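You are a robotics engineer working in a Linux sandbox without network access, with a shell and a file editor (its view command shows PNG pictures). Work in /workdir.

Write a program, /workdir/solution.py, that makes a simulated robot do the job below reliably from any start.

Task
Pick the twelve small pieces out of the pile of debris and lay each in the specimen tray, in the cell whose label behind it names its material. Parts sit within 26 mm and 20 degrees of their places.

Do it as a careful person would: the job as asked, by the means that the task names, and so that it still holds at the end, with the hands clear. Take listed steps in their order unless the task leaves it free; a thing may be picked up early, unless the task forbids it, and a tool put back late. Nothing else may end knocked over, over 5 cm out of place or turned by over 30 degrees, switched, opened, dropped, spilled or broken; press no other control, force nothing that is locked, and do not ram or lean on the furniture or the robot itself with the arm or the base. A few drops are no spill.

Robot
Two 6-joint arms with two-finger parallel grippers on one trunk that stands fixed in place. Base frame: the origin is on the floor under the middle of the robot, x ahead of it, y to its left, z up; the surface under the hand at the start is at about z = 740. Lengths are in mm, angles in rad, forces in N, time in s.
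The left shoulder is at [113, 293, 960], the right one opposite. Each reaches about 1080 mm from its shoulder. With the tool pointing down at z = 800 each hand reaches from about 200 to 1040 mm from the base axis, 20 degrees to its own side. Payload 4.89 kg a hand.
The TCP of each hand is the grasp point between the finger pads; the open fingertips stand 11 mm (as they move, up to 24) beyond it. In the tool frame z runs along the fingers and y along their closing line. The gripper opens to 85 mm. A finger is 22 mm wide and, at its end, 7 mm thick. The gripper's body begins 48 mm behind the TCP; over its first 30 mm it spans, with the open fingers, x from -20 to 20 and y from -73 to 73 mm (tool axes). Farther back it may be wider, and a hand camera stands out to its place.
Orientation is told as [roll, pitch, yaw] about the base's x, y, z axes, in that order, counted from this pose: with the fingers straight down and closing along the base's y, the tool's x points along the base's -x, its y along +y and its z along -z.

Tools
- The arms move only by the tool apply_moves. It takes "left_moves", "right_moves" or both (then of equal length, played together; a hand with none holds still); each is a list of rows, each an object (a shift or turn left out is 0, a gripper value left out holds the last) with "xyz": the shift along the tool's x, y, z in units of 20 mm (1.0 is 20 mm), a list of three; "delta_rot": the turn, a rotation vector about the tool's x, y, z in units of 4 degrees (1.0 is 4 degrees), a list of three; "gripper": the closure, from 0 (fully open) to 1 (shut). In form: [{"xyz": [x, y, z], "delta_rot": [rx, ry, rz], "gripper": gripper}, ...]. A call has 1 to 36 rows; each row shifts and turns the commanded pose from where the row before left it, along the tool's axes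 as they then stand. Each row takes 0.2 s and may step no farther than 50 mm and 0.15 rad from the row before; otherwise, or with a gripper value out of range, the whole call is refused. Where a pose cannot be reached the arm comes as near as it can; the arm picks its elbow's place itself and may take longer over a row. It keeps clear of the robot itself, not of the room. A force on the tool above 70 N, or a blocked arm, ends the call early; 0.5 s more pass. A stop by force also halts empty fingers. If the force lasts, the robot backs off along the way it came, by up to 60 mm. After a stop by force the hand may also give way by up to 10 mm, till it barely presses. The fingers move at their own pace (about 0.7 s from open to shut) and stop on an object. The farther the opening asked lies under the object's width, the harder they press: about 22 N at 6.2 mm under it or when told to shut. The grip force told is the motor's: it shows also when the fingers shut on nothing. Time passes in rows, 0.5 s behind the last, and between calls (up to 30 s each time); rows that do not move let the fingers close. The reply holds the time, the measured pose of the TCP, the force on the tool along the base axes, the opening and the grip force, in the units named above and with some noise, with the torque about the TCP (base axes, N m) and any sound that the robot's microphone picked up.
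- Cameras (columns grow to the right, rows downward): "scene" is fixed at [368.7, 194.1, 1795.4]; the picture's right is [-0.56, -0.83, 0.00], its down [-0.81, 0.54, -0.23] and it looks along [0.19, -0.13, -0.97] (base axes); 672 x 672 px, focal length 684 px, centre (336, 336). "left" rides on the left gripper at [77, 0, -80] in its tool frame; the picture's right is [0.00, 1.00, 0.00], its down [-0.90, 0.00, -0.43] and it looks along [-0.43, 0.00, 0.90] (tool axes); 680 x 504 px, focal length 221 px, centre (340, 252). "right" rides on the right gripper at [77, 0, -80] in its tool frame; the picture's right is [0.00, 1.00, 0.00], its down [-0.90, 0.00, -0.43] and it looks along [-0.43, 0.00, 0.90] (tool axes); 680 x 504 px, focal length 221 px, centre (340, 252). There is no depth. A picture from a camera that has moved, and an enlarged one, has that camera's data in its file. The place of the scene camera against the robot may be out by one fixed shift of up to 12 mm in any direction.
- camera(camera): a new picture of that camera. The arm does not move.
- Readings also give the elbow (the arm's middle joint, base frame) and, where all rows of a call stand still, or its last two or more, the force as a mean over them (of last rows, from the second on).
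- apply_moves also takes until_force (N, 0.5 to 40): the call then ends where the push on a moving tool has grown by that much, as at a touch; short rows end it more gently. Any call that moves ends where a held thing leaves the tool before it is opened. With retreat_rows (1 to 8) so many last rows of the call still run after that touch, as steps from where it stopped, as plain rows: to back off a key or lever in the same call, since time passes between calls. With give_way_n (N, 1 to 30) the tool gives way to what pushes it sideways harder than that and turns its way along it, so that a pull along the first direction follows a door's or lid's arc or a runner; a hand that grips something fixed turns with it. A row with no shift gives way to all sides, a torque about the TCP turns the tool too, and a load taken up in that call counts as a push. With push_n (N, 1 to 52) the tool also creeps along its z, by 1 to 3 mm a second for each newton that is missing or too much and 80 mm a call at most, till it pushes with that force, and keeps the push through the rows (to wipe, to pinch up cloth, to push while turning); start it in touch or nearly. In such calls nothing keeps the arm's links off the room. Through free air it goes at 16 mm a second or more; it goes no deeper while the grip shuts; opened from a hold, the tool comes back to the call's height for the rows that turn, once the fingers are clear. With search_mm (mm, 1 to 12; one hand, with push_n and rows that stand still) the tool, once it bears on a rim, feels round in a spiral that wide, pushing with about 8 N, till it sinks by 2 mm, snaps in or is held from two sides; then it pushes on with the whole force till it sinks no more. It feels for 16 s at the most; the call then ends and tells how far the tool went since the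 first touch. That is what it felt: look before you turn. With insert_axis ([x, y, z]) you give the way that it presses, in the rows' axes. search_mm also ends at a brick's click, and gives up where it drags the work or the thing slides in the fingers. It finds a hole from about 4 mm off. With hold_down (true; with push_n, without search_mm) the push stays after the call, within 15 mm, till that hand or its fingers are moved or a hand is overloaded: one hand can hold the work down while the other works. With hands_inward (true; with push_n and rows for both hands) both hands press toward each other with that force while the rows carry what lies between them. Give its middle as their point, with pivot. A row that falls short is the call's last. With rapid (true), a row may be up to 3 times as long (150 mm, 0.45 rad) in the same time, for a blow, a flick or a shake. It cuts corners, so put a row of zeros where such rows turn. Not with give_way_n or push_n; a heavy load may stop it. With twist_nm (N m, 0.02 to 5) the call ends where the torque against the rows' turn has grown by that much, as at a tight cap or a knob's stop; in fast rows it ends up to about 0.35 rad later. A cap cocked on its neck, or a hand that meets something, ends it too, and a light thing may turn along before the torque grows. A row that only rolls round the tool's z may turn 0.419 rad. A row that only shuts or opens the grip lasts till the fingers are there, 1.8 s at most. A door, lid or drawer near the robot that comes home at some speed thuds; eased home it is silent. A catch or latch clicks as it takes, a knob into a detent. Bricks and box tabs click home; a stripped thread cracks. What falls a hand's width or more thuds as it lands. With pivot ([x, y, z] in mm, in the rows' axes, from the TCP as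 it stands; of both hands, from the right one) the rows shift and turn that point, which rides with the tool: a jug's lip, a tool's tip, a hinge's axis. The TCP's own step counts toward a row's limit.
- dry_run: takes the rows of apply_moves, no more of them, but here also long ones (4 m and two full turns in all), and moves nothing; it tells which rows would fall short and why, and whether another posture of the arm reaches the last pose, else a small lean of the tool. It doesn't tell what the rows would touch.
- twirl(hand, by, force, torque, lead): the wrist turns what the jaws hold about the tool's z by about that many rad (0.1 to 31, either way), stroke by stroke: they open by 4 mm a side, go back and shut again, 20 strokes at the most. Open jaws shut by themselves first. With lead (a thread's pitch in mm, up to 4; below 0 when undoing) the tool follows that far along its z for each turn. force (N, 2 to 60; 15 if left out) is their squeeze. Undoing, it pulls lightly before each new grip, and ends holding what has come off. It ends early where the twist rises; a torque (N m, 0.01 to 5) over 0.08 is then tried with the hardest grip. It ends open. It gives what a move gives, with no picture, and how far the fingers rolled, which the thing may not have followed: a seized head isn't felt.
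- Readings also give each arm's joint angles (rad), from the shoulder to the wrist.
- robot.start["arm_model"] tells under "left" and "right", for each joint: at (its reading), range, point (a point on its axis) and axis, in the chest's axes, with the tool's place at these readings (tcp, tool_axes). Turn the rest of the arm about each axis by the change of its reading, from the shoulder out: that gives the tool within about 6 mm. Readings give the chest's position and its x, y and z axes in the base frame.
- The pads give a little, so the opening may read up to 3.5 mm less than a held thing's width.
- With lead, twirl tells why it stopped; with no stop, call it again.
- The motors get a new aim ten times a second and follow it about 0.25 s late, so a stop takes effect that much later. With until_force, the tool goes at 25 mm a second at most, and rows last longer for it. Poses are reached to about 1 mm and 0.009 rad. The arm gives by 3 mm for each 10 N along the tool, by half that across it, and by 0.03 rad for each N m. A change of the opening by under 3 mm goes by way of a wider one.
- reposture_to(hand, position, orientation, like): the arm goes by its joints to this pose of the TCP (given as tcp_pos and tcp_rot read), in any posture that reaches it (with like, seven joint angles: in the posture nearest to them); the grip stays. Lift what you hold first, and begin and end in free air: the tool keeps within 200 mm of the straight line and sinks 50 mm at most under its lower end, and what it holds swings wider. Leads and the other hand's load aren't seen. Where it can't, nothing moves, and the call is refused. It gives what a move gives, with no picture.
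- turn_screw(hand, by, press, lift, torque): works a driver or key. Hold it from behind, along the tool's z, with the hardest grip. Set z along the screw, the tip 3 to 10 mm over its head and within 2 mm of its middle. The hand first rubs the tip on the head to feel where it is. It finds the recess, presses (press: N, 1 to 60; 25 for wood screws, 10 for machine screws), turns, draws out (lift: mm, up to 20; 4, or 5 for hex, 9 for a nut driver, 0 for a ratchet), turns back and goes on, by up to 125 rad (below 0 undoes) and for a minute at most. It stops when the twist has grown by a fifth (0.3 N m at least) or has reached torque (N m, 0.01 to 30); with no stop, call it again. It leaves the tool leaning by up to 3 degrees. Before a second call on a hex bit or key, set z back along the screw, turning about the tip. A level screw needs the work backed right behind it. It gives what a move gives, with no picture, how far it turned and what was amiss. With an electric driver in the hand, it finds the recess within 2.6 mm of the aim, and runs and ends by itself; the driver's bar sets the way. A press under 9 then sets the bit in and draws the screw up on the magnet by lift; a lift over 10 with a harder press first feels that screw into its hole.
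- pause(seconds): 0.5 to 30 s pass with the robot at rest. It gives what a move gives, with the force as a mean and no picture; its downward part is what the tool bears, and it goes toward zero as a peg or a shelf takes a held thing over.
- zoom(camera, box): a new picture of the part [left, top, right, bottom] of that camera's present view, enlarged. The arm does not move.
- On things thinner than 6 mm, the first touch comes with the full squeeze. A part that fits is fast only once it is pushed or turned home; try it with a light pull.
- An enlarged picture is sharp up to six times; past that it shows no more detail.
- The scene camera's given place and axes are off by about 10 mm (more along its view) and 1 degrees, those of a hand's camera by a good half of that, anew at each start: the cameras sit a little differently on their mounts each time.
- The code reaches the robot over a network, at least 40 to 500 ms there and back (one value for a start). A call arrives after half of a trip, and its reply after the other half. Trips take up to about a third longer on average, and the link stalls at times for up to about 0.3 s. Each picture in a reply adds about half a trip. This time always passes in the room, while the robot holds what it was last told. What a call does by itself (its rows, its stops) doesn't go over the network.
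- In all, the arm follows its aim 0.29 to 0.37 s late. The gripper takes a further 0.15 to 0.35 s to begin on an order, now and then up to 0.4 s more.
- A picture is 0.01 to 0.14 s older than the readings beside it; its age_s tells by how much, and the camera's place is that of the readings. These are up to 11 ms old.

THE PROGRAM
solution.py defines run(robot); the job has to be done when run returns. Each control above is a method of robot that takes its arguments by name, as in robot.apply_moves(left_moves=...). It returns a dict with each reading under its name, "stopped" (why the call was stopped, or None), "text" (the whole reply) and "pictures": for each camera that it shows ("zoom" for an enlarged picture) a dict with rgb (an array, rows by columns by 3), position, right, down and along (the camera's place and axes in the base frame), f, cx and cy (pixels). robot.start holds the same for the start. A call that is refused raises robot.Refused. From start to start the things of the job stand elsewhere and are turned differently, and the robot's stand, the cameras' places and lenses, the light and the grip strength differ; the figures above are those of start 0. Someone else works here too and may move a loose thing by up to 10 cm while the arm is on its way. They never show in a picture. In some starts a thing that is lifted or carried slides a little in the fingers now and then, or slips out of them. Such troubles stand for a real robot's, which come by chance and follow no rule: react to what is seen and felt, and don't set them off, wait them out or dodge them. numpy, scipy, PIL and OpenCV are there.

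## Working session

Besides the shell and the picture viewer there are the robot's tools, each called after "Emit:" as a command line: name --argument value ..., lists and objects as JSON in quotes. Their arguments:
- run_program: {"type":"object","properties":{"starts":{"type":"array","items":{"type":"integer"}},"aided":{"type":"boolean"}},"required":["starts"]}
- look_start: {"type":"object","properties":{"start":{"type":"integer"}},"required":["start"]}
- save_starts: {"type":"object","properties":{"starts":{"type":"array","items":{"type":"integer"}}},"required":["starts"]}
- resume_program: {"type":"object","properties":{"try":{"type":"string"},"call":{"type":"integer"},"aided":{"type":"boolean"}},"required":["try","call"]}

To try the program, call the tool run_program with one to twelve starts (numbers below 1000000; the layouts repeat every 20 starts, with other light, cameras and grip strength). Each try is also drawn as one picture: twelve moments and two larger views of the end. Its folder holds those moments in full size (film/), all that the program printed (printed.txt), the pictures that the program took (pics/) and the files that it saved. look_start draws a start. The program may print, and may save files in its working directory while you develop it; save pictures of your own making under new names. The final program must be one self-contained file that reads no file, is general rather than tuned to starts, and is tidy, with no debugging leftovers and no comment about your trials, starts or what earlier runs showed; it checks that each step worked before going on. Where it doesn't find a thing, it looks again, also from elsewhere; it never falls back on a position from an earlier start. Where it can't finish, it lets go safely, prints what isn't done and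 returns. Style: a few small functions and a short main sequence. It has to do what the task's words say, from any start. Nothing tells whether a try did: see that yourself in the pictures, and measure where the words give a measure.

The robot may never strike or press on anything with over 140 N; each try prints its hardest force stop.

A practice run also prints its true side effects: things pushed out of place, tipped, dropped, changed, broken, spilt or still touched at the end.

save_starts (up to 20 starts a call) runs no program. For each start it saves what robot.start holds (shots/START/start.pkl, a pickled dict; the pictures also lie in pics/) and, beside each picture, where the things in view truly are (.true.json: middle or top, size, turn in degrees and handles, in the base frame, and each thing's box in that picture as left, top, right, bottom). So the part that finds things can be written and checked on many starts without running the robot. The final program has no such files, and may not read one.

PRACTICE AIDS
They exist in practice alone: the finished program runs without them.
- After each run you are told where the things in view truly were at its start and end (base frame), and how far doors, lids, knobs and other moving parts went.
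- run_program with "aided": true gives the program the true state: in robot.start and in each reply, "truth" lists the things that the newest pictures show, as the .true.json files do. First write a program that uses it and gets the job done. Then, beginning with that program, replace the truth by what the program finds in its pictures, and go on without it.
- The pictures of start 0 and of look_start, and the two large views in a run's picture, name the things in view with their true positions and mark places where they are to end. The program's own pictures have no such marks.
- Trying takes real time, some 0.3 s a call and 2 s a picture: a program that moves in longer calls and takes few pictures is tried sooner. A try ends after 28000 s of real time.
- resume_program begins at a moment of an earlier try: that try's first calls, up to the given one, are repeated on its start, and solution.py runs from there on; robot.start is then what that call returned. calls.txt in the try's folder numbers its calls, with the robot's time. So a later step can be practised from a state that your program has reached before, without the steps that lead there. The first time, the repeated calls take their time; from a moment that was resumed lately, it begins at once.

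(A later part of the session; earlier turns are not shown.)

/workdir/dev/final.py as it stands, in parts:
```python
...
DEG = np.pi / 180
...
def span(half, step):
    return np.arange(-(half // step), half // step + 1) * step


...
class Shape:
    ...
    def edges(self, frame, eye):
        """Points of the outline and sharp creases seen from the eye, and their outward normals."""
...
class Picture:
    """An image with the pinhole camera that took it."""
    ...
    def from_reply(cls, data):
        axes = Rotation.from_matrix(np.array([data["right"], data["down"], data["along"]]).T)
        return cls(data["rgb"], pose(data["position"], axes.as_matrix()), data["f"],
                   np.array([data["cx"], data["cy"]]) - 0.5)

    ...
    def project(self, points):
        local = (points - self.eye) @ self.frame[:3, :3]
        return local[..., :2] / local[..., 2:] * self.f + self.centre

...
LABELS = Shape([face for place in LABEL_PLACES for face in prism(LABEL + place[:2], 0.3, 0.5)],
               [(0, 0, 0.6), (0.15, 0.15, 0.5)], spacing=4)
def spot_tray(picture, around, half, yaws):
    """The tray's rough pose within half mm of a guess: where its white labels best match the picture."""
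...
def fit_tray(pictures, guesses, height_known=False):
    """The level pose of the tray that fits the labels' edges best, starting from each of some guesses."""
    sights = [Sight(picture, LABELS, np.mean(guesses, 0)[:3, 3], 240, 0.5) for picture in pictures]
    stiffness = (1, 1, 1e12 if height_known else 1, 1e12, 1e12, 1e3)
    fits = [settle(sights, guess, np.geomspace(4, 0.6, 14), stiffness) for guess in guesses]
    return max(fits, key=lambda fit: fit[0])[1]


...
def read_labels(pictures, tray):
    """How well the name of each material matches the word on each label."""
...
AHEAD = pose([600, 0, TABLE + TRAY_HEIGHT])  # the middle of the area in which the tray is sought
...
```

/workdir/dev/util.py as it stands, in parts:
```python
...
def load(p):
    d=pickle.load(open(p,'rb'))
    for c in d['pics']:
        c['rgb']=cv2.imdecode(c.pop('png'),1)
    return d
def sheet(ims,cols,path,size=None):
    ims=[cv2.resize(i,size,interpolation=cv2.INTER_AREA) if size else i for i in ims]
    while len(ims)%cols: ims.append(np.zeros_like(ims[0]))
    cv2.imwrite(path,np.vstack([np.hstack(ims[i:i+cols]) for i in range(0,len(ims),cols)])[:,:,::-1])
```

```bash
cd /workdir/dev; cat p7_plan.py p7b_hand.py p8_job.py
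```

```text
# ---------------------------------------------------------------- planning a move

# Points on the outside of the hand. A finger's count across it, out from its pad and on from its tip;
# a little way up, it has a rib on its back.
FINGER = np.r_[grid(span(11, 5.5), [0, 4, 7.5], [0]), grid([-10, 0, 10], [10, 13], [-7.5, -16, -25])]
BODY = np.r_[grid([-20, 20], [-73, 73], [-48]), grid([-40, 105], [-40, 40], [-75])]
WIDEST_IN_CELL = 41  # a wider grip leaves the fingers no room to open in a cell
SLACK = 4  # how far the fingers open to let go
LEAST_DEPTH = -2.5  # how far beyond a piece's middle the fingertips must at least reach

Grips = namedtuple("Grips", "frames widths gaps depths costs")
Move = namedtuple("Move", "arm start end rest width gap depth")


def fingertip(opening):
    """How far the fingertips stand beyond the TCP."""
    return 24 - ((opening - 15) / 19.4) ** 2


def grips_on(shape):
    """The ways to grip a piece; one that is shallow, cramped or on a second-best hold costs more."""
    ways = []
    for rank, hold in enumerate(shape.holds):
        across, along, _ = carry(np.linalg.inv(hold), shape.points).T
        width = np.ptp(along[abs(across) < 11])
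        for pitch, yaw, shallow, gap in product(ANGLES, (0, np.pi), (0, 2.5, 5, 6.5, 9, 11, 13.5), (12, 6)):
            depth = -shape.bottom(SAME) - 4 - shallow
            frame = hold @ turn(pitch * Y) @ tool_pose((fingertip(width) - depth) * Z, yaw)
            if depth > LEAST_DEPTH:
                cost = rank + (max(0, 6 - depth) / 5) ** 2 + shallow / 50 + (12 - gap) / 12
                ways.append((frame, width, gap, depth, cost))
    return Grips(*map(np.array, zip(*ways)))


def clearances(tray, tools, widths, openings, support):
    """How far fingers and body of the hand stay above the tray and the support, for each tool pose."""
    finger = FINGER + (np.outer(openings / 2, Y) + np.outer(fingertip(widths), Z))[:, None]
    hand = np.hstack([finger, finger * [1, -1, 1], np.tile(BODY, (len(finger), 1, 1))])
    hand = hand @ tools[:, :3, :3].transpose(0, 2, 1) + tools[:, None, :3, 3]
    room = hand[..., 2] - np.maximum(tray[2, 3] - TRAY_HEIGHT + tray_heights(tray, hand), support)
    return room[:, :-len(BODY)].min(1), room[:, -len(BODY):].min(1)


def efforts(arms, tray, grips, failed, rest, support, in_cell=False):
    """How awkward each grip is for each arm with the piece in a pose; infinite where it cannot be done."""
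    costs, tools = np.full((len(arms), len(grips.costs)), np.inf), rest @ grips.frames
    lean = np.pi - tilt(tools)
    usable = (lean < 32 * DEG) & (grips.widths < WIDEST_IN_CELL) if in_cell else lean < 62 * DEG
    tools, lean, widths = tools[usable], lean[usable], grips.widths[usable]
    fingers, body = clearances(tray, tools, widths, widths + (SLACK if in_cell else grips.gaps[usable]), support)
    drop = in_cell * np.clip(1 - fingers, 0, 4)  # a piece may be let go a little above a cell's floor
    for row, arm in zip(costs, arms):
        (_, twist, joints), strain = arm.posture(tools), arm.strain(tools)
        height = np.minimum(body, joints[..., 2].min(1) - 65 - support)
        cost = (1.5 * lean ** 2 + 0.05 * twist ** 2 + 2.5 * strain ** 2 + (drop / 4) ** 2
                + np.maximum((60 - height) / 25, 0) ** 2)
        for tool in (tool for who, tool in failed if who is arm and distance(tool, rest) < 50):
            cost += 3 * ((abs(tools[:, :3, 1] @ tool[:3, 1]) > 0.9) & (tools[:, :3, 2] @ tool[:3, 2] > 0.9))
        able = (fingers > (-3 if in_cell else 2)) & (height > 18) & (strain < 1) & (abs(twist) < 2.9)
        row[usable] = np.where(able, cost, np.inf)
    return costs


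def plan(arms, tray, shape, start, home, spots, failed):
    """The first move on the easiest way to the cell, which may lead over free spots on the table."""
    grips, table = grips_on(shape), tray[2, 3] - TRAY_HEIGHT
    effort = partial(efforts, arms, tray, grips, failed)
    picks = start @ shape.symmetries
    goals = [pose(shift) @ home @ same for shift in (0 * Z, *level(CIRCLE[::6], 0) * 3) for same in shape.symmetries]
    stops = [pose(spot - shape.bottom(lie) * Z) @ yaw @ lie
             for spot in spots for yaw in YAWS[::2] for lie in (turn(roll * X) for roll in ANGLES[::6])]
    at_rest = np.array([effort(goal, table, in_cell=True) + distance(goal, home) / 10 for goal in goals]
                       + [effort(stop, table) for stop in stops])
    onward = np.r_[np.zeros(len(goals)), np.full(len(stops), np.inf)]
    for _ in range(4):
        carrying = (at_rest + onward[:, None, None]).min(0) + grips.costs
        onward[len(goals):] = 2.5 + (at_rest[len(goals):] + carrying).min((1, 2))
    totals = np.array([effort(pick, shape.bottom(start)) for pick in picks]) + carrying
    pick, arm, k = np.unravel_index(totals.argmin(), totals.shape)
    rest = (goals + stops)[(at_rest[:, arm, k] + onward).argmin()]
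    return totals.min(), Move(arms[arm], picks[pick] @ grips.frames[k], rest @ grips.frames[k], rest,
                              grips.widths[k], grips.gaps[k], grips.depths[k])


def out_of_reach(move):
    """Asks the robot about a move; gives the end of it that the arm would not reach, if any."""
    arm = move.arm
    there = [*arm.route(arm.tool, move.start), move.start]
    if arm.reaches(*there, *arm.route(move.start, move.end), move.end):
        return None
    return move.end if arm.reaches(*there) else move.start
# ---------------------------------------------------------------- picking and placing


def pick(arm, move):
    """Closes the fingers on a piece, higher up if they land on something; tells whether they hold it."""
    if not arm.feel(drawn_off(move.start), move.start):
        arm.move(drawn_off(arm.tool, 1))
    aside, _, deeper = carry(np.linalg.inv(move.start), arm.tool[:3, 3])
    if abs(aside) > 7 or move.depth + deeper < LEAST_DEPTH - 1:
        return False
    arm.grip()
    return abs(arm.opening - move.width) < 6.5


def bring(arm, end):
    """Lifts the held piece and carries it to above a pose; tells whether it got there."""
    low = arm.tool[2, 3] < TRAVEL - 10
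    return (not low or arm.move(raised(arm.tool), step=15)) and arm.travel(end, step=30)


def lower(arm, tray, end, opening):
    """Lowers the held piece until it rests, but no farther than leaves the fingers room to open."""
    tools = np.array([pose(lift * Z) @ end for lift in range(-3, 9)])
    openings = np.full(len(tools), opening)
    lowest = tools[(clearances(tray, tools, openings, openings, 0)[0] > 0.5).argmax()]
    for attempt, shift in enumerate((0, 6, -6, 12, -12, 0)):  # a piece that slid in the fingers may meet a wall
        aim = pose(shift * unit(np.cross(end[:3, 1], Z))) @ lowest
        if attempt:
            arm.move(pose(8 * Z) @ arm.tool, pose((arm.tool[2, 3] + 8 - aim[2, 3]) * Z) @ aim, step=8)
        if arm.feel(pose(7 * Z) @ aim):
            arm.move(aim, step=1.5, until_force=3)
        if not arm.holding or arm.tool[2, 3] - end[2, 3] < 11:
            break
# ---------------------------------------------------------------- the job

AHEAD = pose([600, 0, TABLE + TRAY_HEIGHT])  # the middle of the area in which the tray is sought
STRETCHES = grid([55], [-480, -160, 160, 480], [14 - TRAY_HEIGHT])  # of the table, in the tray's frame
CLOSE_VIEWS = [[((77, -60, 90), 0), ((45, 70, 90), 0)], [((70, -50, 80), 0.9), ((70, 50, 80), -0.9)]]
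DOUBTFUL, SURE = 0.36, 0.5  # shares of a piece's edges that the pictures bear out
# A piece that waits for a later round has fewer look-alikes and more free spots about it, so the
# first rounds take only easy moves and clear sightings.
Round = namedtuple("Round", "bearable likely")
ROUNDS = [Round(7, 0.47), Round(12, 0.44), *3 * [Round(30, 0.41)]]


class Trouble(Exception):
    """Something that keeps the job from going on."""


class Job:
    """What is known of the table, and the steps that bring each piece to its cell."""

    def __init__(self, robot):
        self.arms, self.scene = [Arm(robot, side) for side in ("left", "right")], Camera(robot, "scene")
        self.round, self.working, self.tray, self.table = ROUNDS[0], None, None, TABLE
        self.cells, self.poses, self.spots, self.failed, self.done = {}, {}, [], [], set()

    def clear(self, but=None):
        """Parks the arms, except one that is to work."""
        self.working = but
        for arm in self.arms:
            if arm is not but:
                arm.park()

    def arm_for(self, place):
        """The arm that reaches a place best, with the other one out of its way."""
        above = raised(tool_pose(place))
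        arm = min(self.arms, key=lambda arm: arm.strain(above) + np.linalg.norm(arm.base - place) / 5000)
        self.clear(but=arm)
        return arm

    def find_tray(self):
        """Locates the tray, over again until both hand cameras agree on it, and reads its labels."""
        self.clear()
        for _ in range(3):
            wide = self.scene.look(AHEAD[:3, 3], 700)
            rough = spot_tray(wide, AHEAD, 600, span(88, 2) * DEG)
            (left, right), pictures = zip(*(calibrate(arm, rough) for arm in self.arms))
            if distance(left, right) < 4 and angle_between(left, right) < DEG:
                break
        else:
            raise Trouble("the tray was not found")
        self.tray = pose((left + right)[:3, 3] / 2, left[:3, :3])
        self.table = self.tray[2, 3] - TRAY_HEIGHT
        self.scene.grey = table_grey([wide], rough)
        seen = fit_tray([self.scene.look(rough[:3, 3], 250)], [rough])
        self.scene.mount = np.linalg.inv(wide.frame) @ self.tray @ np.linalg.inv(seen) @ wide.frame
        self.cells = dict(zip(PIECES, linear_sum_assignment(-read_labels(pictures, self.tray))[1]))

    def tray_sightings(self):
        """Pictures with a guess of the tray's pose: as the cameras stand, then from a hand high above it."""
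        middle = self.tray[:3, 3]
        yield self.scene.look(middle, 240), self.tray
        arm = self.working or self.arm_for(middle)
        yield arm.camera.look(np.r_[arm.tool[:2, 3], middle[2]], 140, arm.tool), self.tray
        for half, offset, yaw in ((220, (50, 0, 180), 0), (330, (90, 0, 270), 0), (330, (50, 0, 270), 0.5)):
            picture = arm.view(middle, half, offset, yaw)
            yield picture, spot_tray(picture, self.tray, 400, span(44, 2) * DEG)

    def follow_tray(self):
        """Makes sure of the tray's pose by reading some of its labels again; gives how it has moved."""
        for picture, guess in self.tray_sightings():
            tray = fit_tray([picture], [guess], height_known=True)
            matches = read_labels([picture], tray)[range(len(PIECES)), list(self.cells.values())]
            if (matches > 0.68).sum() >= 3:
                change = tray @ np.linalg.inv(self.tray)
                self.poses.update({name: change @ frame for name, frame in self.poses.items() if self.in_tray(frame)})
                self.tray = tray
                return change
        raise Trouble("the tray was lost from sight")

    def in_tray(self, frame):
        return tray_heights(self.tray, frame[:3, 3]) > 0

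    def from_above(self, places):
        self.clear()
        return [self.scene.look(place, 290) for place in places]

    def from_the_hands(self, places):
        return [self.arm_for(place).view(place, 250, (0, 0, 300)) for place in places]

    def others(self, name):
        return [frame[:3, 3] for other, frame in self.poses.items() if other != name]

    def inspect(self, name, place, expected=None):
        """Looks at a place from close by, twice if in doubt; notes the piece's pose if it is there."""
        shape, arm = PIECES[name], self.arm_for(place)
        for views, enough in zip(CLOSE_VIEWS, (SURE, self.round.likely)):
            pictures = [arm.view(place, 65, *view) for view in views]
            share, frame = locate(shape, pictures, place, self.table, expected)
            place = frame[:3, 3]
            if share < DOUBTFUL or any(np.linalg.norm(place - other) < 15 for other in self.others(name)):
                break
            if share > enough or expected is not None and distance(frame, expected) < 8:
                self.poses[name] = frame
                return True
        return False

    def find(self, name):
        """Looks for a piece where it should be, then all over the table, from above and from the hands."""
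        expected = self.poses.pop(name, None)
        if expected is not None and self.inspect(name, expected[:3, 3], expected):
            return True
        stretches, ruled_out = carry(self.tray, STRETCHES), self.others(name)
        for survey, count in zip((self.from_above, self.from_the_hands) * 2, (3, 3, 5, 6)):
            for place in leads(PIECES[name], survey(stretches), stretches, ruled_out)[:count]:
                if self.inspect(name, place):
                    return True
                ruled_out.append(place)
        return False

    def home(self, name):
        return self.tray @ pose(CELLS[self.cells[name]] - PIECES[name].bottom(SAME) * Z)

    def is_home(self, name):
        frame, home = self.poses[name], self.home(name)
        return (distance(frame, home) < 20 and abs(frame[2, 3] - home[2, 3]) < 5
                and PIECES[name].misturn(frame, home) < 12 * DEG)

    def free_spots(self, name):
        """The places on the table, now empty, where this or another piece has been seen lying flat."""
        frame = self.poses[name]
        if PIECES[name].bottom(frame) < self.table + 3 and abs(frame[2, :3]).max() > 0.99:
            self.spots.append(np.r_[frame[:2, 3], self.table])
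        return [spot for spot in self.spots if not tray_heights(self.tray, spot + 40 * level(CIRCLE, 0)).any()
                and all(np.linalg.norm(spot - other) > 58 for other in self.others(name))]

    def choose_move(self, name):
        """A move within reach: to the cell or, if that is awkward, to a spot where the piece is gripped anew."""
        question = self.arms, self.tray, PIECES[name], self.poses[name], self.home(name)
        spots = self.free_spots(name)
        for _ in range(6):
            cost, move = plan(*question, [], self.failed)
            if cost > 4:
                cost, move = plan(*question, spots, self.failed)
            if cost > self.round.bearable:
                break
            self.clear(but=move.arm)
            barred = out_of_reach(move)
            if barred is None:
                return move
            self.failed.append((move.arm, barred))
        return None

    def still_there(self, name, arm):
        frame = self.poses[name]
        picture = arm.camera.look(frame[:3, 3], 45, arm.tool)
        sight = Sight(picture, PIECES[name], frame[:3, 3], 40, 0.2)
        share, seen = settle([sight], frame, FINE, (0.5, 0.5, 1e3, 200, 200, 200))
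        return share > DOUBTFUL and distance(seen, frame) < 5

    def fetch(self, name, move):
        """Picks a piece up, if it still lies as it was seen; tells whether the hand holds it."""
        arm = move.arm
        reached = arm.travel(drawn_off(move.start), opening=move.width + move.gap)
        if reached and not self.still_there(name, arm):
            return False
        if reached and pick(arm, move):
            return True
        self.failed += [(either, move.start) for either in self.arms]
        arm.release(move.width + move.gap)
        return False

    def deliver(self, name, move):
        """Lays the held piece down as planned, or back where it was if the arm does not get there."""
        arm, start, lay = move.arm, move.arm.tool, self.poses.pop(name)
        rest, end = move.rest, move.end @ pose(carry(np.linalg.inv(move.start), start[:3, 3]) * [1, 0, 1])
        arrived = bring(arm, end)
        if arrived and self.in_tray(rest):
            rest, end = self.follow_tray() @ np.array([rest, end])
            arrived = arm.holding and bring(arm, end)
        if arm.holding and not arrived:
            self.failed.append((arm, end))
            rest, end = lay, start
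            bring(arm, end)
        opening = max(arm.opening, move.width - 1) + SLACK
        if arm.holding:
            lower(arm, self.tray, end, opening)
        self.poses[name] = rest if arm.holding else pose(np.r_[arm.tool[:2, 3], self.table + 15], rest[:3, :3])
        arm.release(opening)

    def sort(self, name):
        """Brings a piece to its cell and sees it lie there; tells whether it lay there already."""
        self.done.discard(name)
        for attempt in range(8):
            self.follow_tray()
            if not self.find(name):
                break
            if self.is_home(name):
                self.done.add(name)
                return attempt == 0
            move = self.choose_move(name)
            if move is None:
                break
            if self.fetch(name, move):
                self.deliver(name, move)
        return False

    def finish(self):
        """Lays down whatever is still held, takes the hands away and tells what is not done."""
        for arm in self.arms:
            if arm.holding:
                arm.feel(pose((self.table + 20 - arm.tool[2, 3]) * Z) @ arm.tool)
                arm.release(arm.opening + SLACK)
        self.clear()
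        missing = [name for name in PIECES if name not in self.done]
        print("Not in their cells: " + ", ".join(missing) if missing else "All twelve pieces lie in their cells.")


def run(robot):
    job = Job(robot)
    try:
        job.find_tray()
        for job.round in ROUNDS:
            if all([job.sort(name) for name in PIECES]):
                break
    except (Trouble, robot.Refused) as reason:
        print("Stopped early:", reason)
    finally:
        job.finish()
```

```bash
cd /workdir/dev; cat util.py devtail.py spy.py build.py res.py stats.py ed.py; ls ../runs/016_start101 | head; python - <<'E'
import pickle
import numpy as np
for s in (101,203,305,407,512,613,715,816,918,1019,1120,1222):
    d=pickle.load(open(f'../runs/016_start{s}/data.pkl','rb'))
    print(s,{k:(np.round(v[1])) for k,v in d['cams'].items()}, len(d['pics']))
E
```

```text
import pickle,cv2,numpy as np
def load(p):
    d=pickle.load(open(p,'rb'))
    for c in d['pics']:
        c['rgb']=cv2.imdecode(c.pop('png'),1)
    return d
def sheet(ims,cols,path,size=None):
    ims=[cv2.resize(i,size,interpolation=cv2.INTER_AREA) if size else i for i in ims]
    while len(ims)%cols: ims.append(np.zeros_like(ims[0]))
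    cv2.imwrite(path,np.vstack([np.hstack(ims[i:i+cols]) for i in range(0,len(ims),cols)])[:,:,::-1])


# ---- development only
np.set_printoptions(precision=1,suppress=True,linewidth=200)
_run=run
def _d(F): return '%s yaw %.0f tilt %.0f'%(F[:3,3],np.arctan2(F[1,0],F[0,0])/DEG,tilt(F)/DEG)
def run(robot):
    S=Spy(robot); g=globals(); t0=time.time(); job=[]
    def wrap(o,n,show):
        f=g[n] if o is None else getattr(o,n)
        def w(*a,**k):
            t=time.process_time(); r=f(*a,**k); S.say('##',S.n,n,show(a,r),'%.0fs'%(time.process_time()-t)); return r
        if o is None: g[n]=w
        else: setattr(o,n,w)
    nm=lambda s:[k for k,v in PIECES.items() if v is s][0]
    wrap(None,'locate',lambda a,r:'%s at %s exp %s -> %.2f %s'%(nm(a[0]),a[2].round(),a[4] is not None,r[0],_d(r[1])))
    wrap(None,'leads',lambda a,r:'%s %s'%(nm(a[0]),np.reshape(r,(-1,3))[:4,:2].round().astype(int).tolist()))
    wrap(None,'plan',lambda a,r:'%s spots %d cost %.1f %s lean %.0f/%.0f w %.1f gap %d d %.1f start %s end %s'%(nm(a[2]),len(a[5]),r[0],r[1].arm.side,180-tilt(r[1].start)/DEG,180-tilt(r[1].end)/DEG,r[1].width,r[1].gap,r[1].depth,r[1].start[:3,3].round(),r[1].end[:3,3].round()))
    wrap(None,'fit_tray',lambda a,r:'%s yaw %.2f true %s'%(r[:3,3],np.arctan2(r[1,0],r[0,0])/DEG,[S.truth.get('specimen tray',{}).get(k) for k in('centre','yaw')])); wrap(None,'pick',lambda a,r:'%s w %.1f/%.1f err %s'%(r,a[0].opening,a[1].width,(a[0].tool-a[1].start)[:3,3]))
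    wrap(None,'read_labels',lambda a,r:(np.diag(r)*100).round().astype(int))
    wrap(None,'bring',lambda a,r:'%s w %.1f'%(r,a[0].opening))
    wrap(None,'lower',lambda a,r:'w %.1f err %s'%(a[0].opening,(a[0].tool-a[2])[:3,3]))
    wrap(None,'out_of_reach',lambda a,r:r if r is None else 'BARRED %s'%r[:3,3])
    wrap(Arm,'release',lambda a,r:'%.1f'%a[1])
    wrap(Job,'still_there',lambda a,r:'%s %s'%(a[1],r)); wrap(Job,'sort',lambda a,r:'%s already %s done %s'%(a[1],r,a[1] in a[0].done))
    wrap(Job,'find_tray',lambda a,r:job.append(a[0]))
    _settle=g['settle']
    def settle(s,F,sl,*a):
        r=_settle(s,F,sl,*a)
        if len(s)==1 and sl is FINE: S.say('## hover %.2f %.1f'%(r[0],distance(F,r[1])))
        return r
    g['settle']=settle
    try: _run(S)
    finally:
        S.say('## wall',time.time()-t0,'cpu',time.process_time()); j=job[0] if job else None
        S.save(**(dict(tray=j.tray,poses=j.poses,cams={c.name:(c.mount,c.grey) for c in(j.scene,*(a.camera for a in j.arms))}) if j else {}))
# ---- development only: records every call and picture
import pickle,time
class Spy:
    def __init__(s,r): s.r=r; s.start=r.start; s.Refused=r.Refused; s.pics=[]; s.tag=('x',); s.truth={}; s.out=open('log.txt','w'); s.n=0; s.note(r.start)
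    def note(s,r):
        for t in r.get('truth') or []: s.truth[t['name']]=t
    def say(s,*a): print(*a,file=s.out,flush=True)
    def __getattr__(s,name):
        def call(**kw):
            r=getattr(s.r,name)(**kw); s.note(r); s.n+=1
            if name in('zoom','camera'):
                c=dict(next(iter(r['pictures'].values()))); c['png']=cv2.imencode('.png',c.pop('rgb'))[1]
                s.pics.append(dict(c,tag=s.tag,cam=kw['camera'],truth=r.get('truth'),n=s.n)); s.say(s.n,'pic',len(s.pics)-1,kw,s.tag)
            elif name=='dry_run': s.say(s.n,name,r['text'][:300])
            else:
                h='left' if 'left_moves' in kw or kw.get('hand')=='left' else 'right'
                s.say(s.n,name,h,len(kw.get(h+'_moves',[])),{k:v for k,v in kw.items() if 'moves' not in k},'t',r['t'],r[h+'_tcp_pos'],r[h+'_tcp_rot'],'F',r[h+'_ft_force'],'w',r[h+'_grip_width'],r[h+'_grasp_force'],r['stopped'],[l for l in r['text'].split('\n') if 'sound' in l or 'short' in l])
            return r
        return call
    def save(s,**kw): pickle.dump(dict(pics=s.pics,truth=s.truth,**kw),open('data.pkl','wb'))
import sys
P='p1_base p1b_corners p1c_pieces p2_cam p2b_camera p3_fit p3b_loc p3c_survey p6_tray p4_arm p5_cal p7_plan p7b_hand p8_job'.split()
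s='\n\n\n'.join(open(p+'.py').read().strip('\n') for p in P)+'\n'
open('final.py','w').write(s)
if 'final' not in sys.argv: s+='\n\n'+open('spy.py').read()+open('devtail.py').read()
open('../solution.py','w').write(s); compile(s,'s','exec'); print(s.count('\n'),'lines')
# prints the decisions of a run
import sys,glob
for d in sorted(glob.glob('../runs/%s*'%sys.argv[1])):
    print('=====',d)
    for l in open(d+'/log.txt'):
        if l.startswith('##'): print(l[3:].rstrip()[:170])
import sys,glob,re,numpy as np
np.set_printoptions(precision=1,suppress=True,linewidth=200)
for d in sorted(g for a in sys.argv[1:] for g in glob.glob('../runs/%s*'%a)):
    L=open(d+'/log.txt').read().split('\n'); E=[];cell=[];tab=[];hov=[];sl=[];regrip=0;low=[]
    for i,l in enumerate(L):
        if ' fit_tray ' in l and 'true [[' in l and int(l.split()[1])>36 and 'read_labels' in L[i+1]:
            v=[float(x) for x in re.findall(r'-?\d+\.?\d*',l)]
            if sum(int(x)>68 for x in L[i+1].split('[')[1].split(']')[0].split())>=3: E.append([v[1]-v[5],v[2]-v[6],v[4]-v[8]-90])
        if ' locate ' in l: (cell if 'exp True' in l else tab).append((float(l.split('-> ')[1].split()[0]),l.split()[3][:4]))
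        if 'hover' in l: hov.append([float(x) for x in l.split()[2:]])
        if ' lower ' in l: sl.append(float(l.split(']')[0].split()[-1]))
    E=np.array(E or [[0,0,0]])
    print(d[8:],'tray',len(E),np.median(E,0),abs(E-np.median(E,0)).max(0),'cell',sorted(cell)[:2],'table',sorted(tab)[:3],'hover',min(h[0] for h in hov),max(h[1] for h in hov),'slid',sum(s>3 for s in sl))
def sub(f,*pairs):
    s=open(f).read()
    for a,b in zip(pairs[::2],pairs[1::2]):
        assert s.count(a)==1,(f,a,s.count(a))
        s=s.replace(a,b)
    open(f,'w').write(s)
def between(f,a,b,new):
    s=open(f).read(); i=s.index(a); j=s.index(b,i) if b else len(s)
    open(f,'w').write(s[:i]+new+s[j:])
calls.txt
data.pkl
film
film.png
log.txt
pics
printed.txt
solution.py
101 {'scene': array([119., 111.,  95.]), 'left': array([102.,  92.,  72.]), 'right': array([92., 70., 52.])} 1203
203 {'scene': array([125., 122., 104.]), 'left': array([87., 83., 71.]), 'right': array([83., 79., 66.])} 209
305 {'scene': array([131., 127., 111.]), 'left': array([80., 79., 68.]), 'right': array([91., 87., 74.])} 218
407 {'scene': array([125., 119., 102.]), 'left': array([103., 100.,  83.]), 'right': array([102.,  97.,  78.])} 204
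512 {'scene': array([127., 109.,  87.]), 'left': array([97., 96., 82.]), 'right': array([99., 89., 70.])} 209
613 {'scene': array([113., 112., 100.]), 'left': array([79., 84., 76.]), 'right': array([72., 74., 65.])} 200
715 {'scene': array([110., 104.,  88.]), 'left': array([93., 89., 76.]), 'right': array([95., 85., 66.])} 202
816 {'scene': array([129., 117.,  99.]), 'left': array([95., 90., 78.]), 'right': array([101.,  91.,  76.])} 242
918 {'scene': array([119., 111.,  96.]), 'left': array([102.,  96.,  81.]), 'right': array([78., 76., 66.])} 200
1019 {'scene': array([106., 104.,  92.]), 'left': array([89., 85., 73.]), 'right': array([74., 68., 59.])} 212
1120 {'scene': array([93., 88., 77.]), 'left': array([78., 74., 61.]), 'right': array([81., 77., 65.])} 209
1222 {'scene': array([114., 110.,  97.]), 'left': array([102.,  92.,  75.]), 'right': array([85., 79., 66.])} 246
```

```bash
cd /workdir/dev; python res.py 016_start101 | grep -v -i "^$" | head -120
```

```text
===== ../runs/016_start101
16 fit_tray [399.5 -49.6 763.8] yaw 0.05 true [None, None] 4s
29 fit_tray [399.8 -49.4 762.8] yaw -0.19 true [None, None] 3s
30 fit_tray [422.6 -67.  764.8] yaw 1.07 true [None, None] 0s
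30 read_labels [92 76 88 92 81 85 93 73 91 89 87 93] 0s
30 find_tray None 13s
31 fit_tray [399.6 -49.5 763.3] yaw 0.01 true [None, None] 0s
31 read_labels [ 4 15 21 -5 20 -7 11  6 22 15 15 26] 0s
32 fit_tray [399.6 -49.5 763.3] yaw 0.05 true [None, None] 0s
32 read_labels [0 0 0 0 0 0 0 0 0 0 0 0] 0s
34 fit_tray [399.1 -49.6 763.3] yaw -0.06 true [None, None] 0s
34 read_labels [89 43 71 90 71 85 93 66 88 90 85 89] 0s
39 leads BRICK [[536, -257], [539, -167], [556, -95]] 2s
43 locate BRICK at [ 536. -257.  753.] exp False -> 0.49 [ 532.  -254.4  753.9] yaw -109 tilt 1 2s
47 locate BRICK at [ 532. -254.  754.] exp False -> 0.54 [ 532.1 -254.6  754. ] yaw -110 tilt 1 2s
47 plan BRICK spots 0 cost 0.3 left lean 1/0 w 31.8 gap 12 d 6.0 start [ 532. -255.  771.] end [433. 118. 780.] 0s
49 out_of_reach None 0s
hover 0.62 0.2
51 still_there BRICK True 0s
53 pick True w 31.5/31.8 err [-1.1  0.2 -1.4] 0s
55 bring True w 31.5 0s
56 fit_tray [399.6 -49.4 763.3] yaw 0.03 true [None, None] 0s
56 read_labels [ 2  3 22 -4 20 -7  7  7 22 16 15 26] 0s
57 fit_tray [399.6 -49.9 763.3] yaw 0.04 true [None, None] 0s
57 read_labels [11 -6 89  4  0  0 94 79 31  0  0  0] 0s
58 bring True w 31.5 0s
60 lower w 31.5 err [0.3 0.3 2.6] 0s
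63 release 35.5 0s
64 fit_tray [399.6 -49.4 763.3] yaw 0.01 true [None, None] 0s
64 read_labels [-1  4 22 -4 20 -7  1  7 22 15 14 25] 0s
65 fit_tray [399.7 -50.  763.3] yaw -0.07 true [None, None] 0s
65 read_labels [24 -1 85  2  0  0 94 78 29  0  0  0] 0s
69 locate BRICK at [433. 117. 762.] exp True -> 0.60 [431.5 118.6 763.4] yaw 0 tilt 1 2s
69 sort BRICK already False done True 11s
70 fit_tray [399.6 -49.4 763.3] yaw -0.02 true [None, None] 0s
70 read_labels [17 17 22 -4 20 -8 14  2 22 15 14 25] 0s
71 fit_tray [400.  -50.  763.3] yaw 0.02 true [None, None] 0s
71 read_labels [95 87 87 94 -5  0 94 84 90 24  0  0] 0s
76 leads CONCRETE [[327, 445], [295, 573], [382, 170], [443, -617]] 4s
80 locate CONCRETE at [327. 445. 753.] exp False -> 0.60 [324.6 445.8 754.7] yaw 128 tilt 0 2s
80 plan CONCRETE spots 0 cost 3.2 left lean 30/30 w 34.7 gap 12 d 2.0 start [331. 438. 773.] end [423.  51. 780.] 0s
81 out_of_reach None 0s
hover 0.73 0.1
83 still_there CONCRETE True 0s
85 pick True w 34.9/34.7 err [ 0.6 -0.9  0.5] 0s
87 bring True w 34.9 0s
88 fit_tray [399.6 -49.5 763.3] yaw 0.07 true [None, None] 0s
88 read_labels [ 2 -6 21 -5 20 -5 12  6  5 16 17 28] 0s
89 fit_tray [399.2 -49.8 763.3] yaw 0.00 true [None, None] 0s
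89 read_labels [ 95  85  88  94  -3   0  22 -13   4  94  -3   0] 0s
90 bring True w 34.9 0s
92 lower w 34.9 err [-0.1  0.4  2.3] 0s
95 release 38.9 0s
96 fit_tray [399.6 -49.5 763.3] yaw 0.02 true [None, None] 0s
96 read_labels [ 4  8 21 -5 20 -7 12 12  5 15 16 26] 0s
97 fit_tray [399.5 -50.1 763.3] yaw 0.03 true [None, None] 0s
97 read_labels [95 91 89 95 -5  0 39  3  8 92 -3  0] 0s
101 locate CONCRETE at [433.  50. 762.] exp True -> 0.51 [431.5  50.9 762.9] yaw 1 tilt 0 2s
101 sort CONCRETE already False done True 12s
102 fit_tray [399.7 -49.4 763.3] yaw 0.05 true [None, None] 1s
102 read_labels [ 4 17  0 -2 19 -5 12  7 22 16 17 28] 0s
103 fit_tray [399.5 -49.8 763.3] yaw 0.05 true [None, None] 0s
103 read_labels [95 88 25 93 86 -7  3 81 91 94 13  0] 0s
108 leads ASPHALT [[330, -450], [224, 373], [267, 498], [260, -340]] 4s
112 locate ASPHALT at [ 330. -450.  753.] exp False -> 0.51 [ 329.4 -449.4  752.1] yaw -69 tilt 1 2s
112 plan ASPHALT spots 0 cost 3.5 right lean 30/30 w 34.0 gap 12 d 0.0 start [ 333. -460.  772.] end [445. -16. 780.] 0s
113 out_of_reach None 0s
hover 0.55 0.6
115 still_there ASPHALT True 0s
117 pick True w 34.0/34.0 err [0.7 0.5 0.3] 0s
119 bring True w 34.0 0s
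120 fit_tray [399.6 -49.6 763.3] yaw 0.06 true [None, None] 0s
120 read_labels [ 3  7  7 -5 20 -6 12  6 22 15 18 29] 0s
121 fit_tray [399.6 -49.4 763.3] yaw 0.00 true [None, None] 0s
121 read_labels [ 11  -1  -9  24   4 -27  94  74  89  91  86  -7] 0s
122 bring True w 34.0 0s
124 lower w 34.0 err [0.2 0.2 2.8] 0s
127 release 38.0 0s
128 fit_tray [399.6 -49.5 763.3] yaw 0.04 true [None, None] 1s
128 read_labels [  3   7 -10 -16  20  -7  12   6  22  15  16  26] 0s
129 fit_tray [399.  -49.5 763.3] yaw -0.15 true [None, None] 0s
129 read_labels [ 95  15  90  24  91 -28  94  77  89  93  88  -4] 0s
133 locate ASPHALT at [433. -16. 760.] exp True -> 0.45 [434.2 -15.8 760.5] yaw -0 tilt 1 2s
133 sort ASPHALT already False done True 11s
134 fit_tray [399.6 -49.4 763.3] yaw 0.09 true [None, None] 0s
134 read_labels [ 3 16 23 -1 27 20 11  6 22 16 18 13] 0s
135 fit_tray [399.6 -49.4 763.3] yaw -0.23 true [None, None] 0s
135 read_labels [-11  86  87  92  88  86   0  13  92  94  86  19] 0s
140 leads TILE [[573, -10], [562, 513], [403, -75], [519, 420]] 5s
144 locate TILE at [573. -10. 753.] exp False -> 0.59 [569.7  -9.5 747.9] yaw 154 tilt 2 3s
144 plan TILE spots 0 cost 1.4 right lean 2/0 w 33.6 gap 12 d 2.5 start [570.  -9. 768.] end [433. -83. 777.] 0s
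145 out_of_reach None 0s
hover 0.75 0.6
147 still_there TILE True 0s
149 pick True w 34.1/33.6 err [ 0.7 -0.1 -0. ] 0s
151 bring True w 34.1 0s
152 fit_tray [400.1 -49.6 763.3] yaw 0.30 true [None, None] 0s
152 read_labels [  2  15  26   6   4  -5  12   5  14  14  24 -27] 0s
153 fit_tray [399.  -49.7 763.3] yaw 0.00 true [None, None] 0s
153 read_labels [  7  77   2 -19 -34  85   1  80  91  92  87  40] 0s
154 bring True w 34.1 0s
156 lower w 34.1 err [0.1 0.1 1.8] 0s
159 release 38.1 0s
160 fit_tray [400.2 -49.4 763.3] yaw 0.36 true [None, None] 0s
160 read_labels [  2  17  19   0  -7 -10  11   6  12  20  24  -8] 0s
161 fit_tray [399.  -49.5 763.3] yaw -0.07 true [None, None] 0s
161 read_labels [ 8 79  5 -4 -7 86 -8 77 91 91 87 43] 0s
165 locate TILE at [432. -83. 756.] exp True -> 0.54 [431.5 -82.2 755.5] yaw -0 tilt 1 2s
165 sort TILE already False done True 12s
166 fit_tray [399.6 -49.5 763.3] yaw 0.06 true [None, None] 0s
166 read_labels [  3  16  22  -4  21 -13  12   6  22  16  17  29] 0s
167 fit_tray [399.9 -49.7 763.3] yaw -0.28 true [None, None] 0s
167 read_labels [  0  13  89  92   0  83   0   0 -14  94  87  93] 0s
172 leads PLASTER [[594, -162], [415, 278], [572, 520], [522, 425]] 4s
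176 locate PLASTER at [ 594. -162.  753.] exp False -> 0.34 [ 590.3 -162.3  750.8] yaw -71 tilt 0 2s
181 locate PLASTER at [415. 278. 753.] exp False -> 0.25 [413.1 284.7 759.7] yaw 58 tilt 88 2s
185 locate PLASTER at [572. 520. 753.] exp False -> 0.22 [567.8 536.2 779.5] yaw 63 tilt 36 2s
195 leads PLASTER [[486, 120], [416, 213], [290, 570], [470, 420]] 5s
199 locate PLASTER at [486. 120. 753.] exp False -> 0.21 [469.4 110.2 756.5] yaw -89 tilt 24 2s
203 locate PLASTER at [416. 213. 753.] exp False -> 0.18 [414.7 210.9 756.8] yaw 116 tilt 13 2sTraceback (most recent call last):
  File "/workdir/dev/res.py", line 6, in <module>
    if l.startswith('##'): print(l[3:].rstrip()[:170])
                           ~~~~~^^^^^^^^^^^^^^^^^^^^^^
BrokenPipeError: [Errno 32] Broken pipe
```

```bash
cd /workdir/dev; export OMP_NUM_THREADS=1 OPENBLAS_NUM_THREADS=1; python - <<'E'
from util import *
d=load('../runs/016_start101/data.pkl')
P=d['pics']
print([(i,p['n'],p['cam']) for i,p in enumerate(P[:20])])
ims=[p['rgb'] for p in P[:16]]
sheet(ims,4,'a.png',(400,300))
ims=[p['rgb'] for p in P if p['n'] in (174,176,297,299,376,378,619,621)]
sheet(ims,4,'b.png',(400,300))
E
```

```text
[(0, 3, 'scene'), (1, 5, 'left'), (2, 7, 'left'), (3, 9, 'left'), (4, 11, 'left'), (5, 13, 'left'), (6, 15, 'left'), (7, 18, 'right'), (8, 20, 'right'), (9, 22, 'right'), (10, 24, 'right'), (11, 26, 'right'), (12, 28, 'right'), (13, 30, 'scene'), (14, 31, 'scene'), (15, 32, 'right'), (16, 34, 'right'), (17, 36, 'scene'), (18, 37, 'scene'), (19, 38, 'scene')]
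```

View /workdir/dev/a.png

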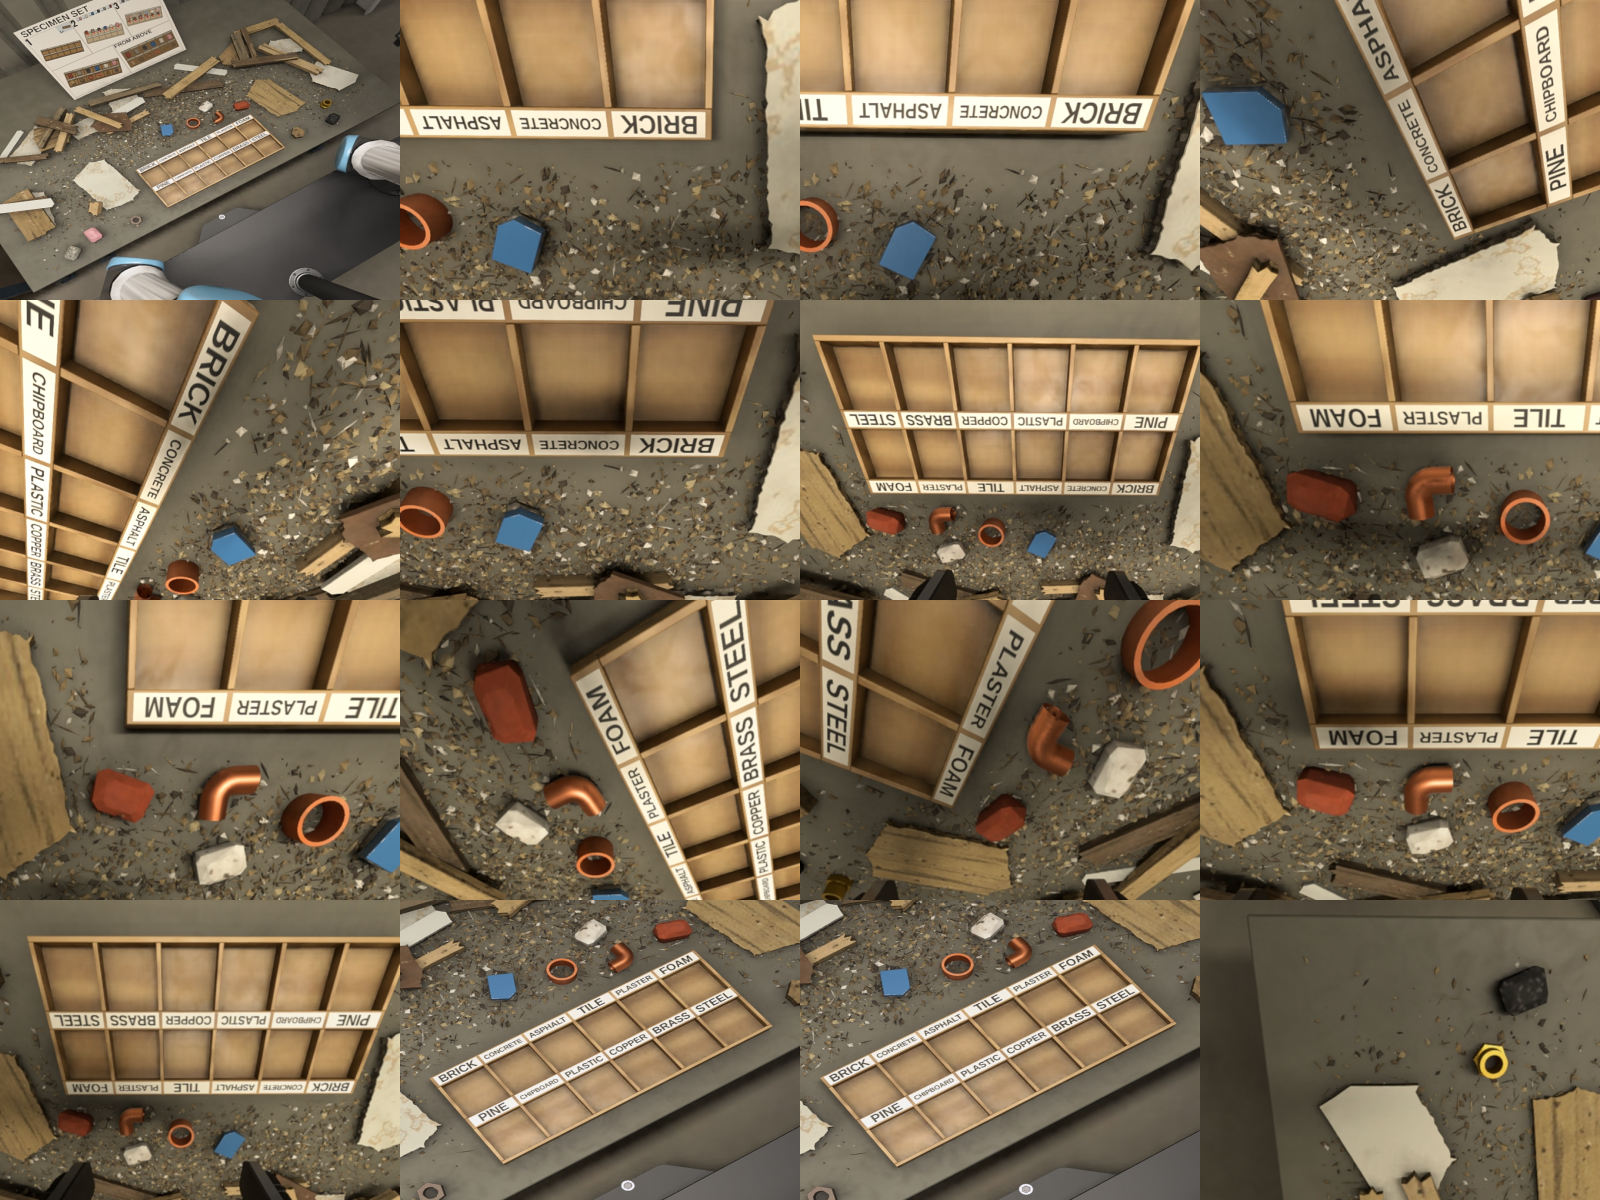

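View /workdir/dev/b.png

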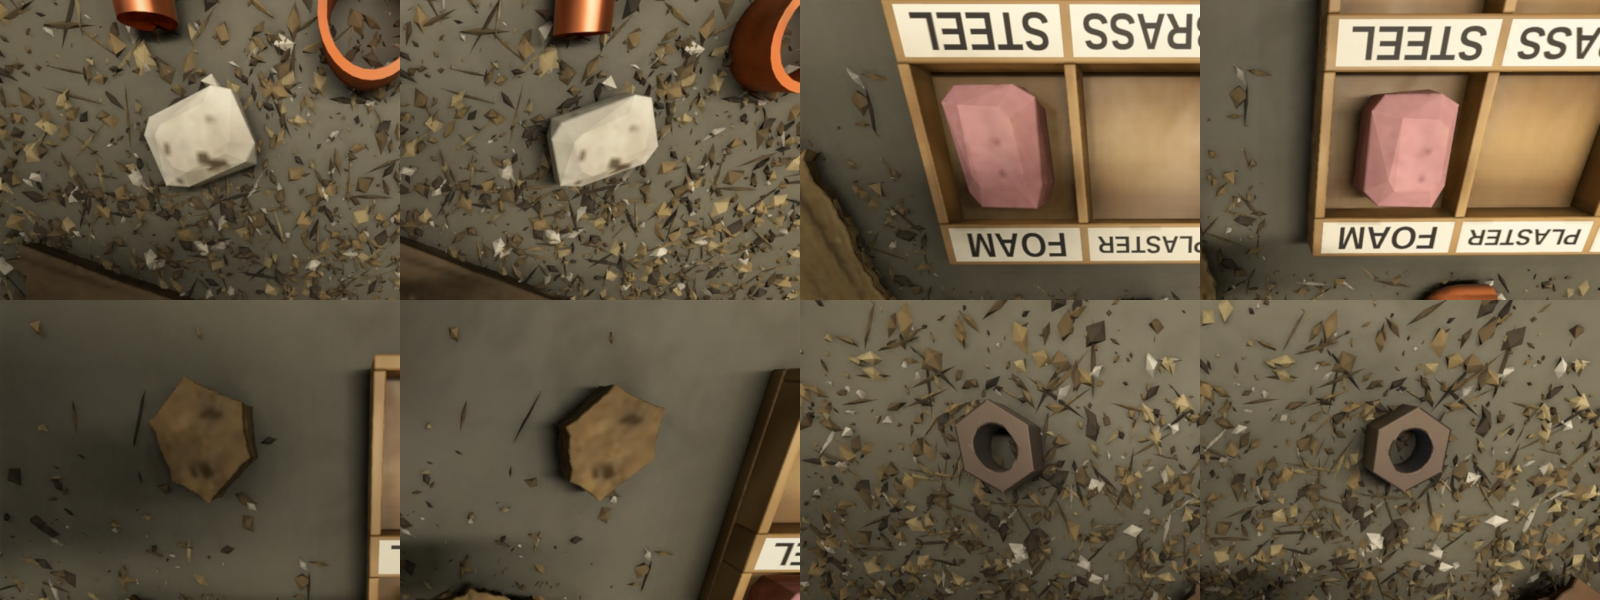

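```bash
cd /workdir/dev; export OMP_NUM_THREADS=1 OPENBLAS_NUM_THREADS=1; python build.py; cat > t_g.py <<'E'
from util import *
from final import *
np.set_printoptions(precision=2,suppress=True,linewidth=200)
import sys
ims=[]
for s in (101,816,1222,203):
    d=load(f'../runs/016_start{s}/data.pkl'); P=d['pics']
    wide=Picture.from_reply(P[0]); rough=spot_tray(wide,AHEAD,600,span(88,2)*DEG)
    z=Picture.from_reply(P[13])
    seen=fit_tray([z],[rough])
    print(s,rough[:3,3],np.arctan2(rough[1,0],rough[0,0])/DEG,seen[:3,3],np.arctan2(seen[1,0],seen[0,0])/DEG,np.diag(read_labels([z],seen)),d['tray'][:3,3])
    im=z.rgb.copy()
    for F,c in((rough,(255,0,0)),(seen,(0,255,0))):
        for p in z.project(LABELS.edges(F,z.eye)[0]): cv2.circle(im,tuple(np.int32(p.round())),1,c,-1)
    ims.append(im)
sheet(ims,2,'a.png')
E
python t_g.py
```

```text
1140 lines
101 [426. -66. 764.] 0.0 [nan nan nan] nan [0. 0. 0. 0. 0. 0. 0. 0. 0. 0. 0. 0.] [398.93 -49.47 763.31]
816 [402.  46. 764.] 0.0 [nan nan nan] nan [0. 0. 0. 0. 0. 0. 0. 0. 0. 0. 0. 0.] [400.45  50.17 763.75]
1222 [370. -42. 764.] 0.0 [nan nan nan] nan [0. 0. 0. 0. 0. 0. 0. 0. 0. 0. 0. 0.] [349.57 -49.99 764.07]
203 [402.  86. 764.] 0.0 [nan nan nan] nan [0. 0. 0. 0. 0. 0. 0. 0. 0. 0. 0. 0.] [399.82 100.06 763.74]/workdir/dev/final.py:378: RuntimeWarning: Mean of empty slice.
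  return weights.mean(), frame
numpy/_core/_methods.py:144: RuntimeWarning: invalid value encountered in scalar divide
  ret = ret.dtype.type(ret / rcount)
```

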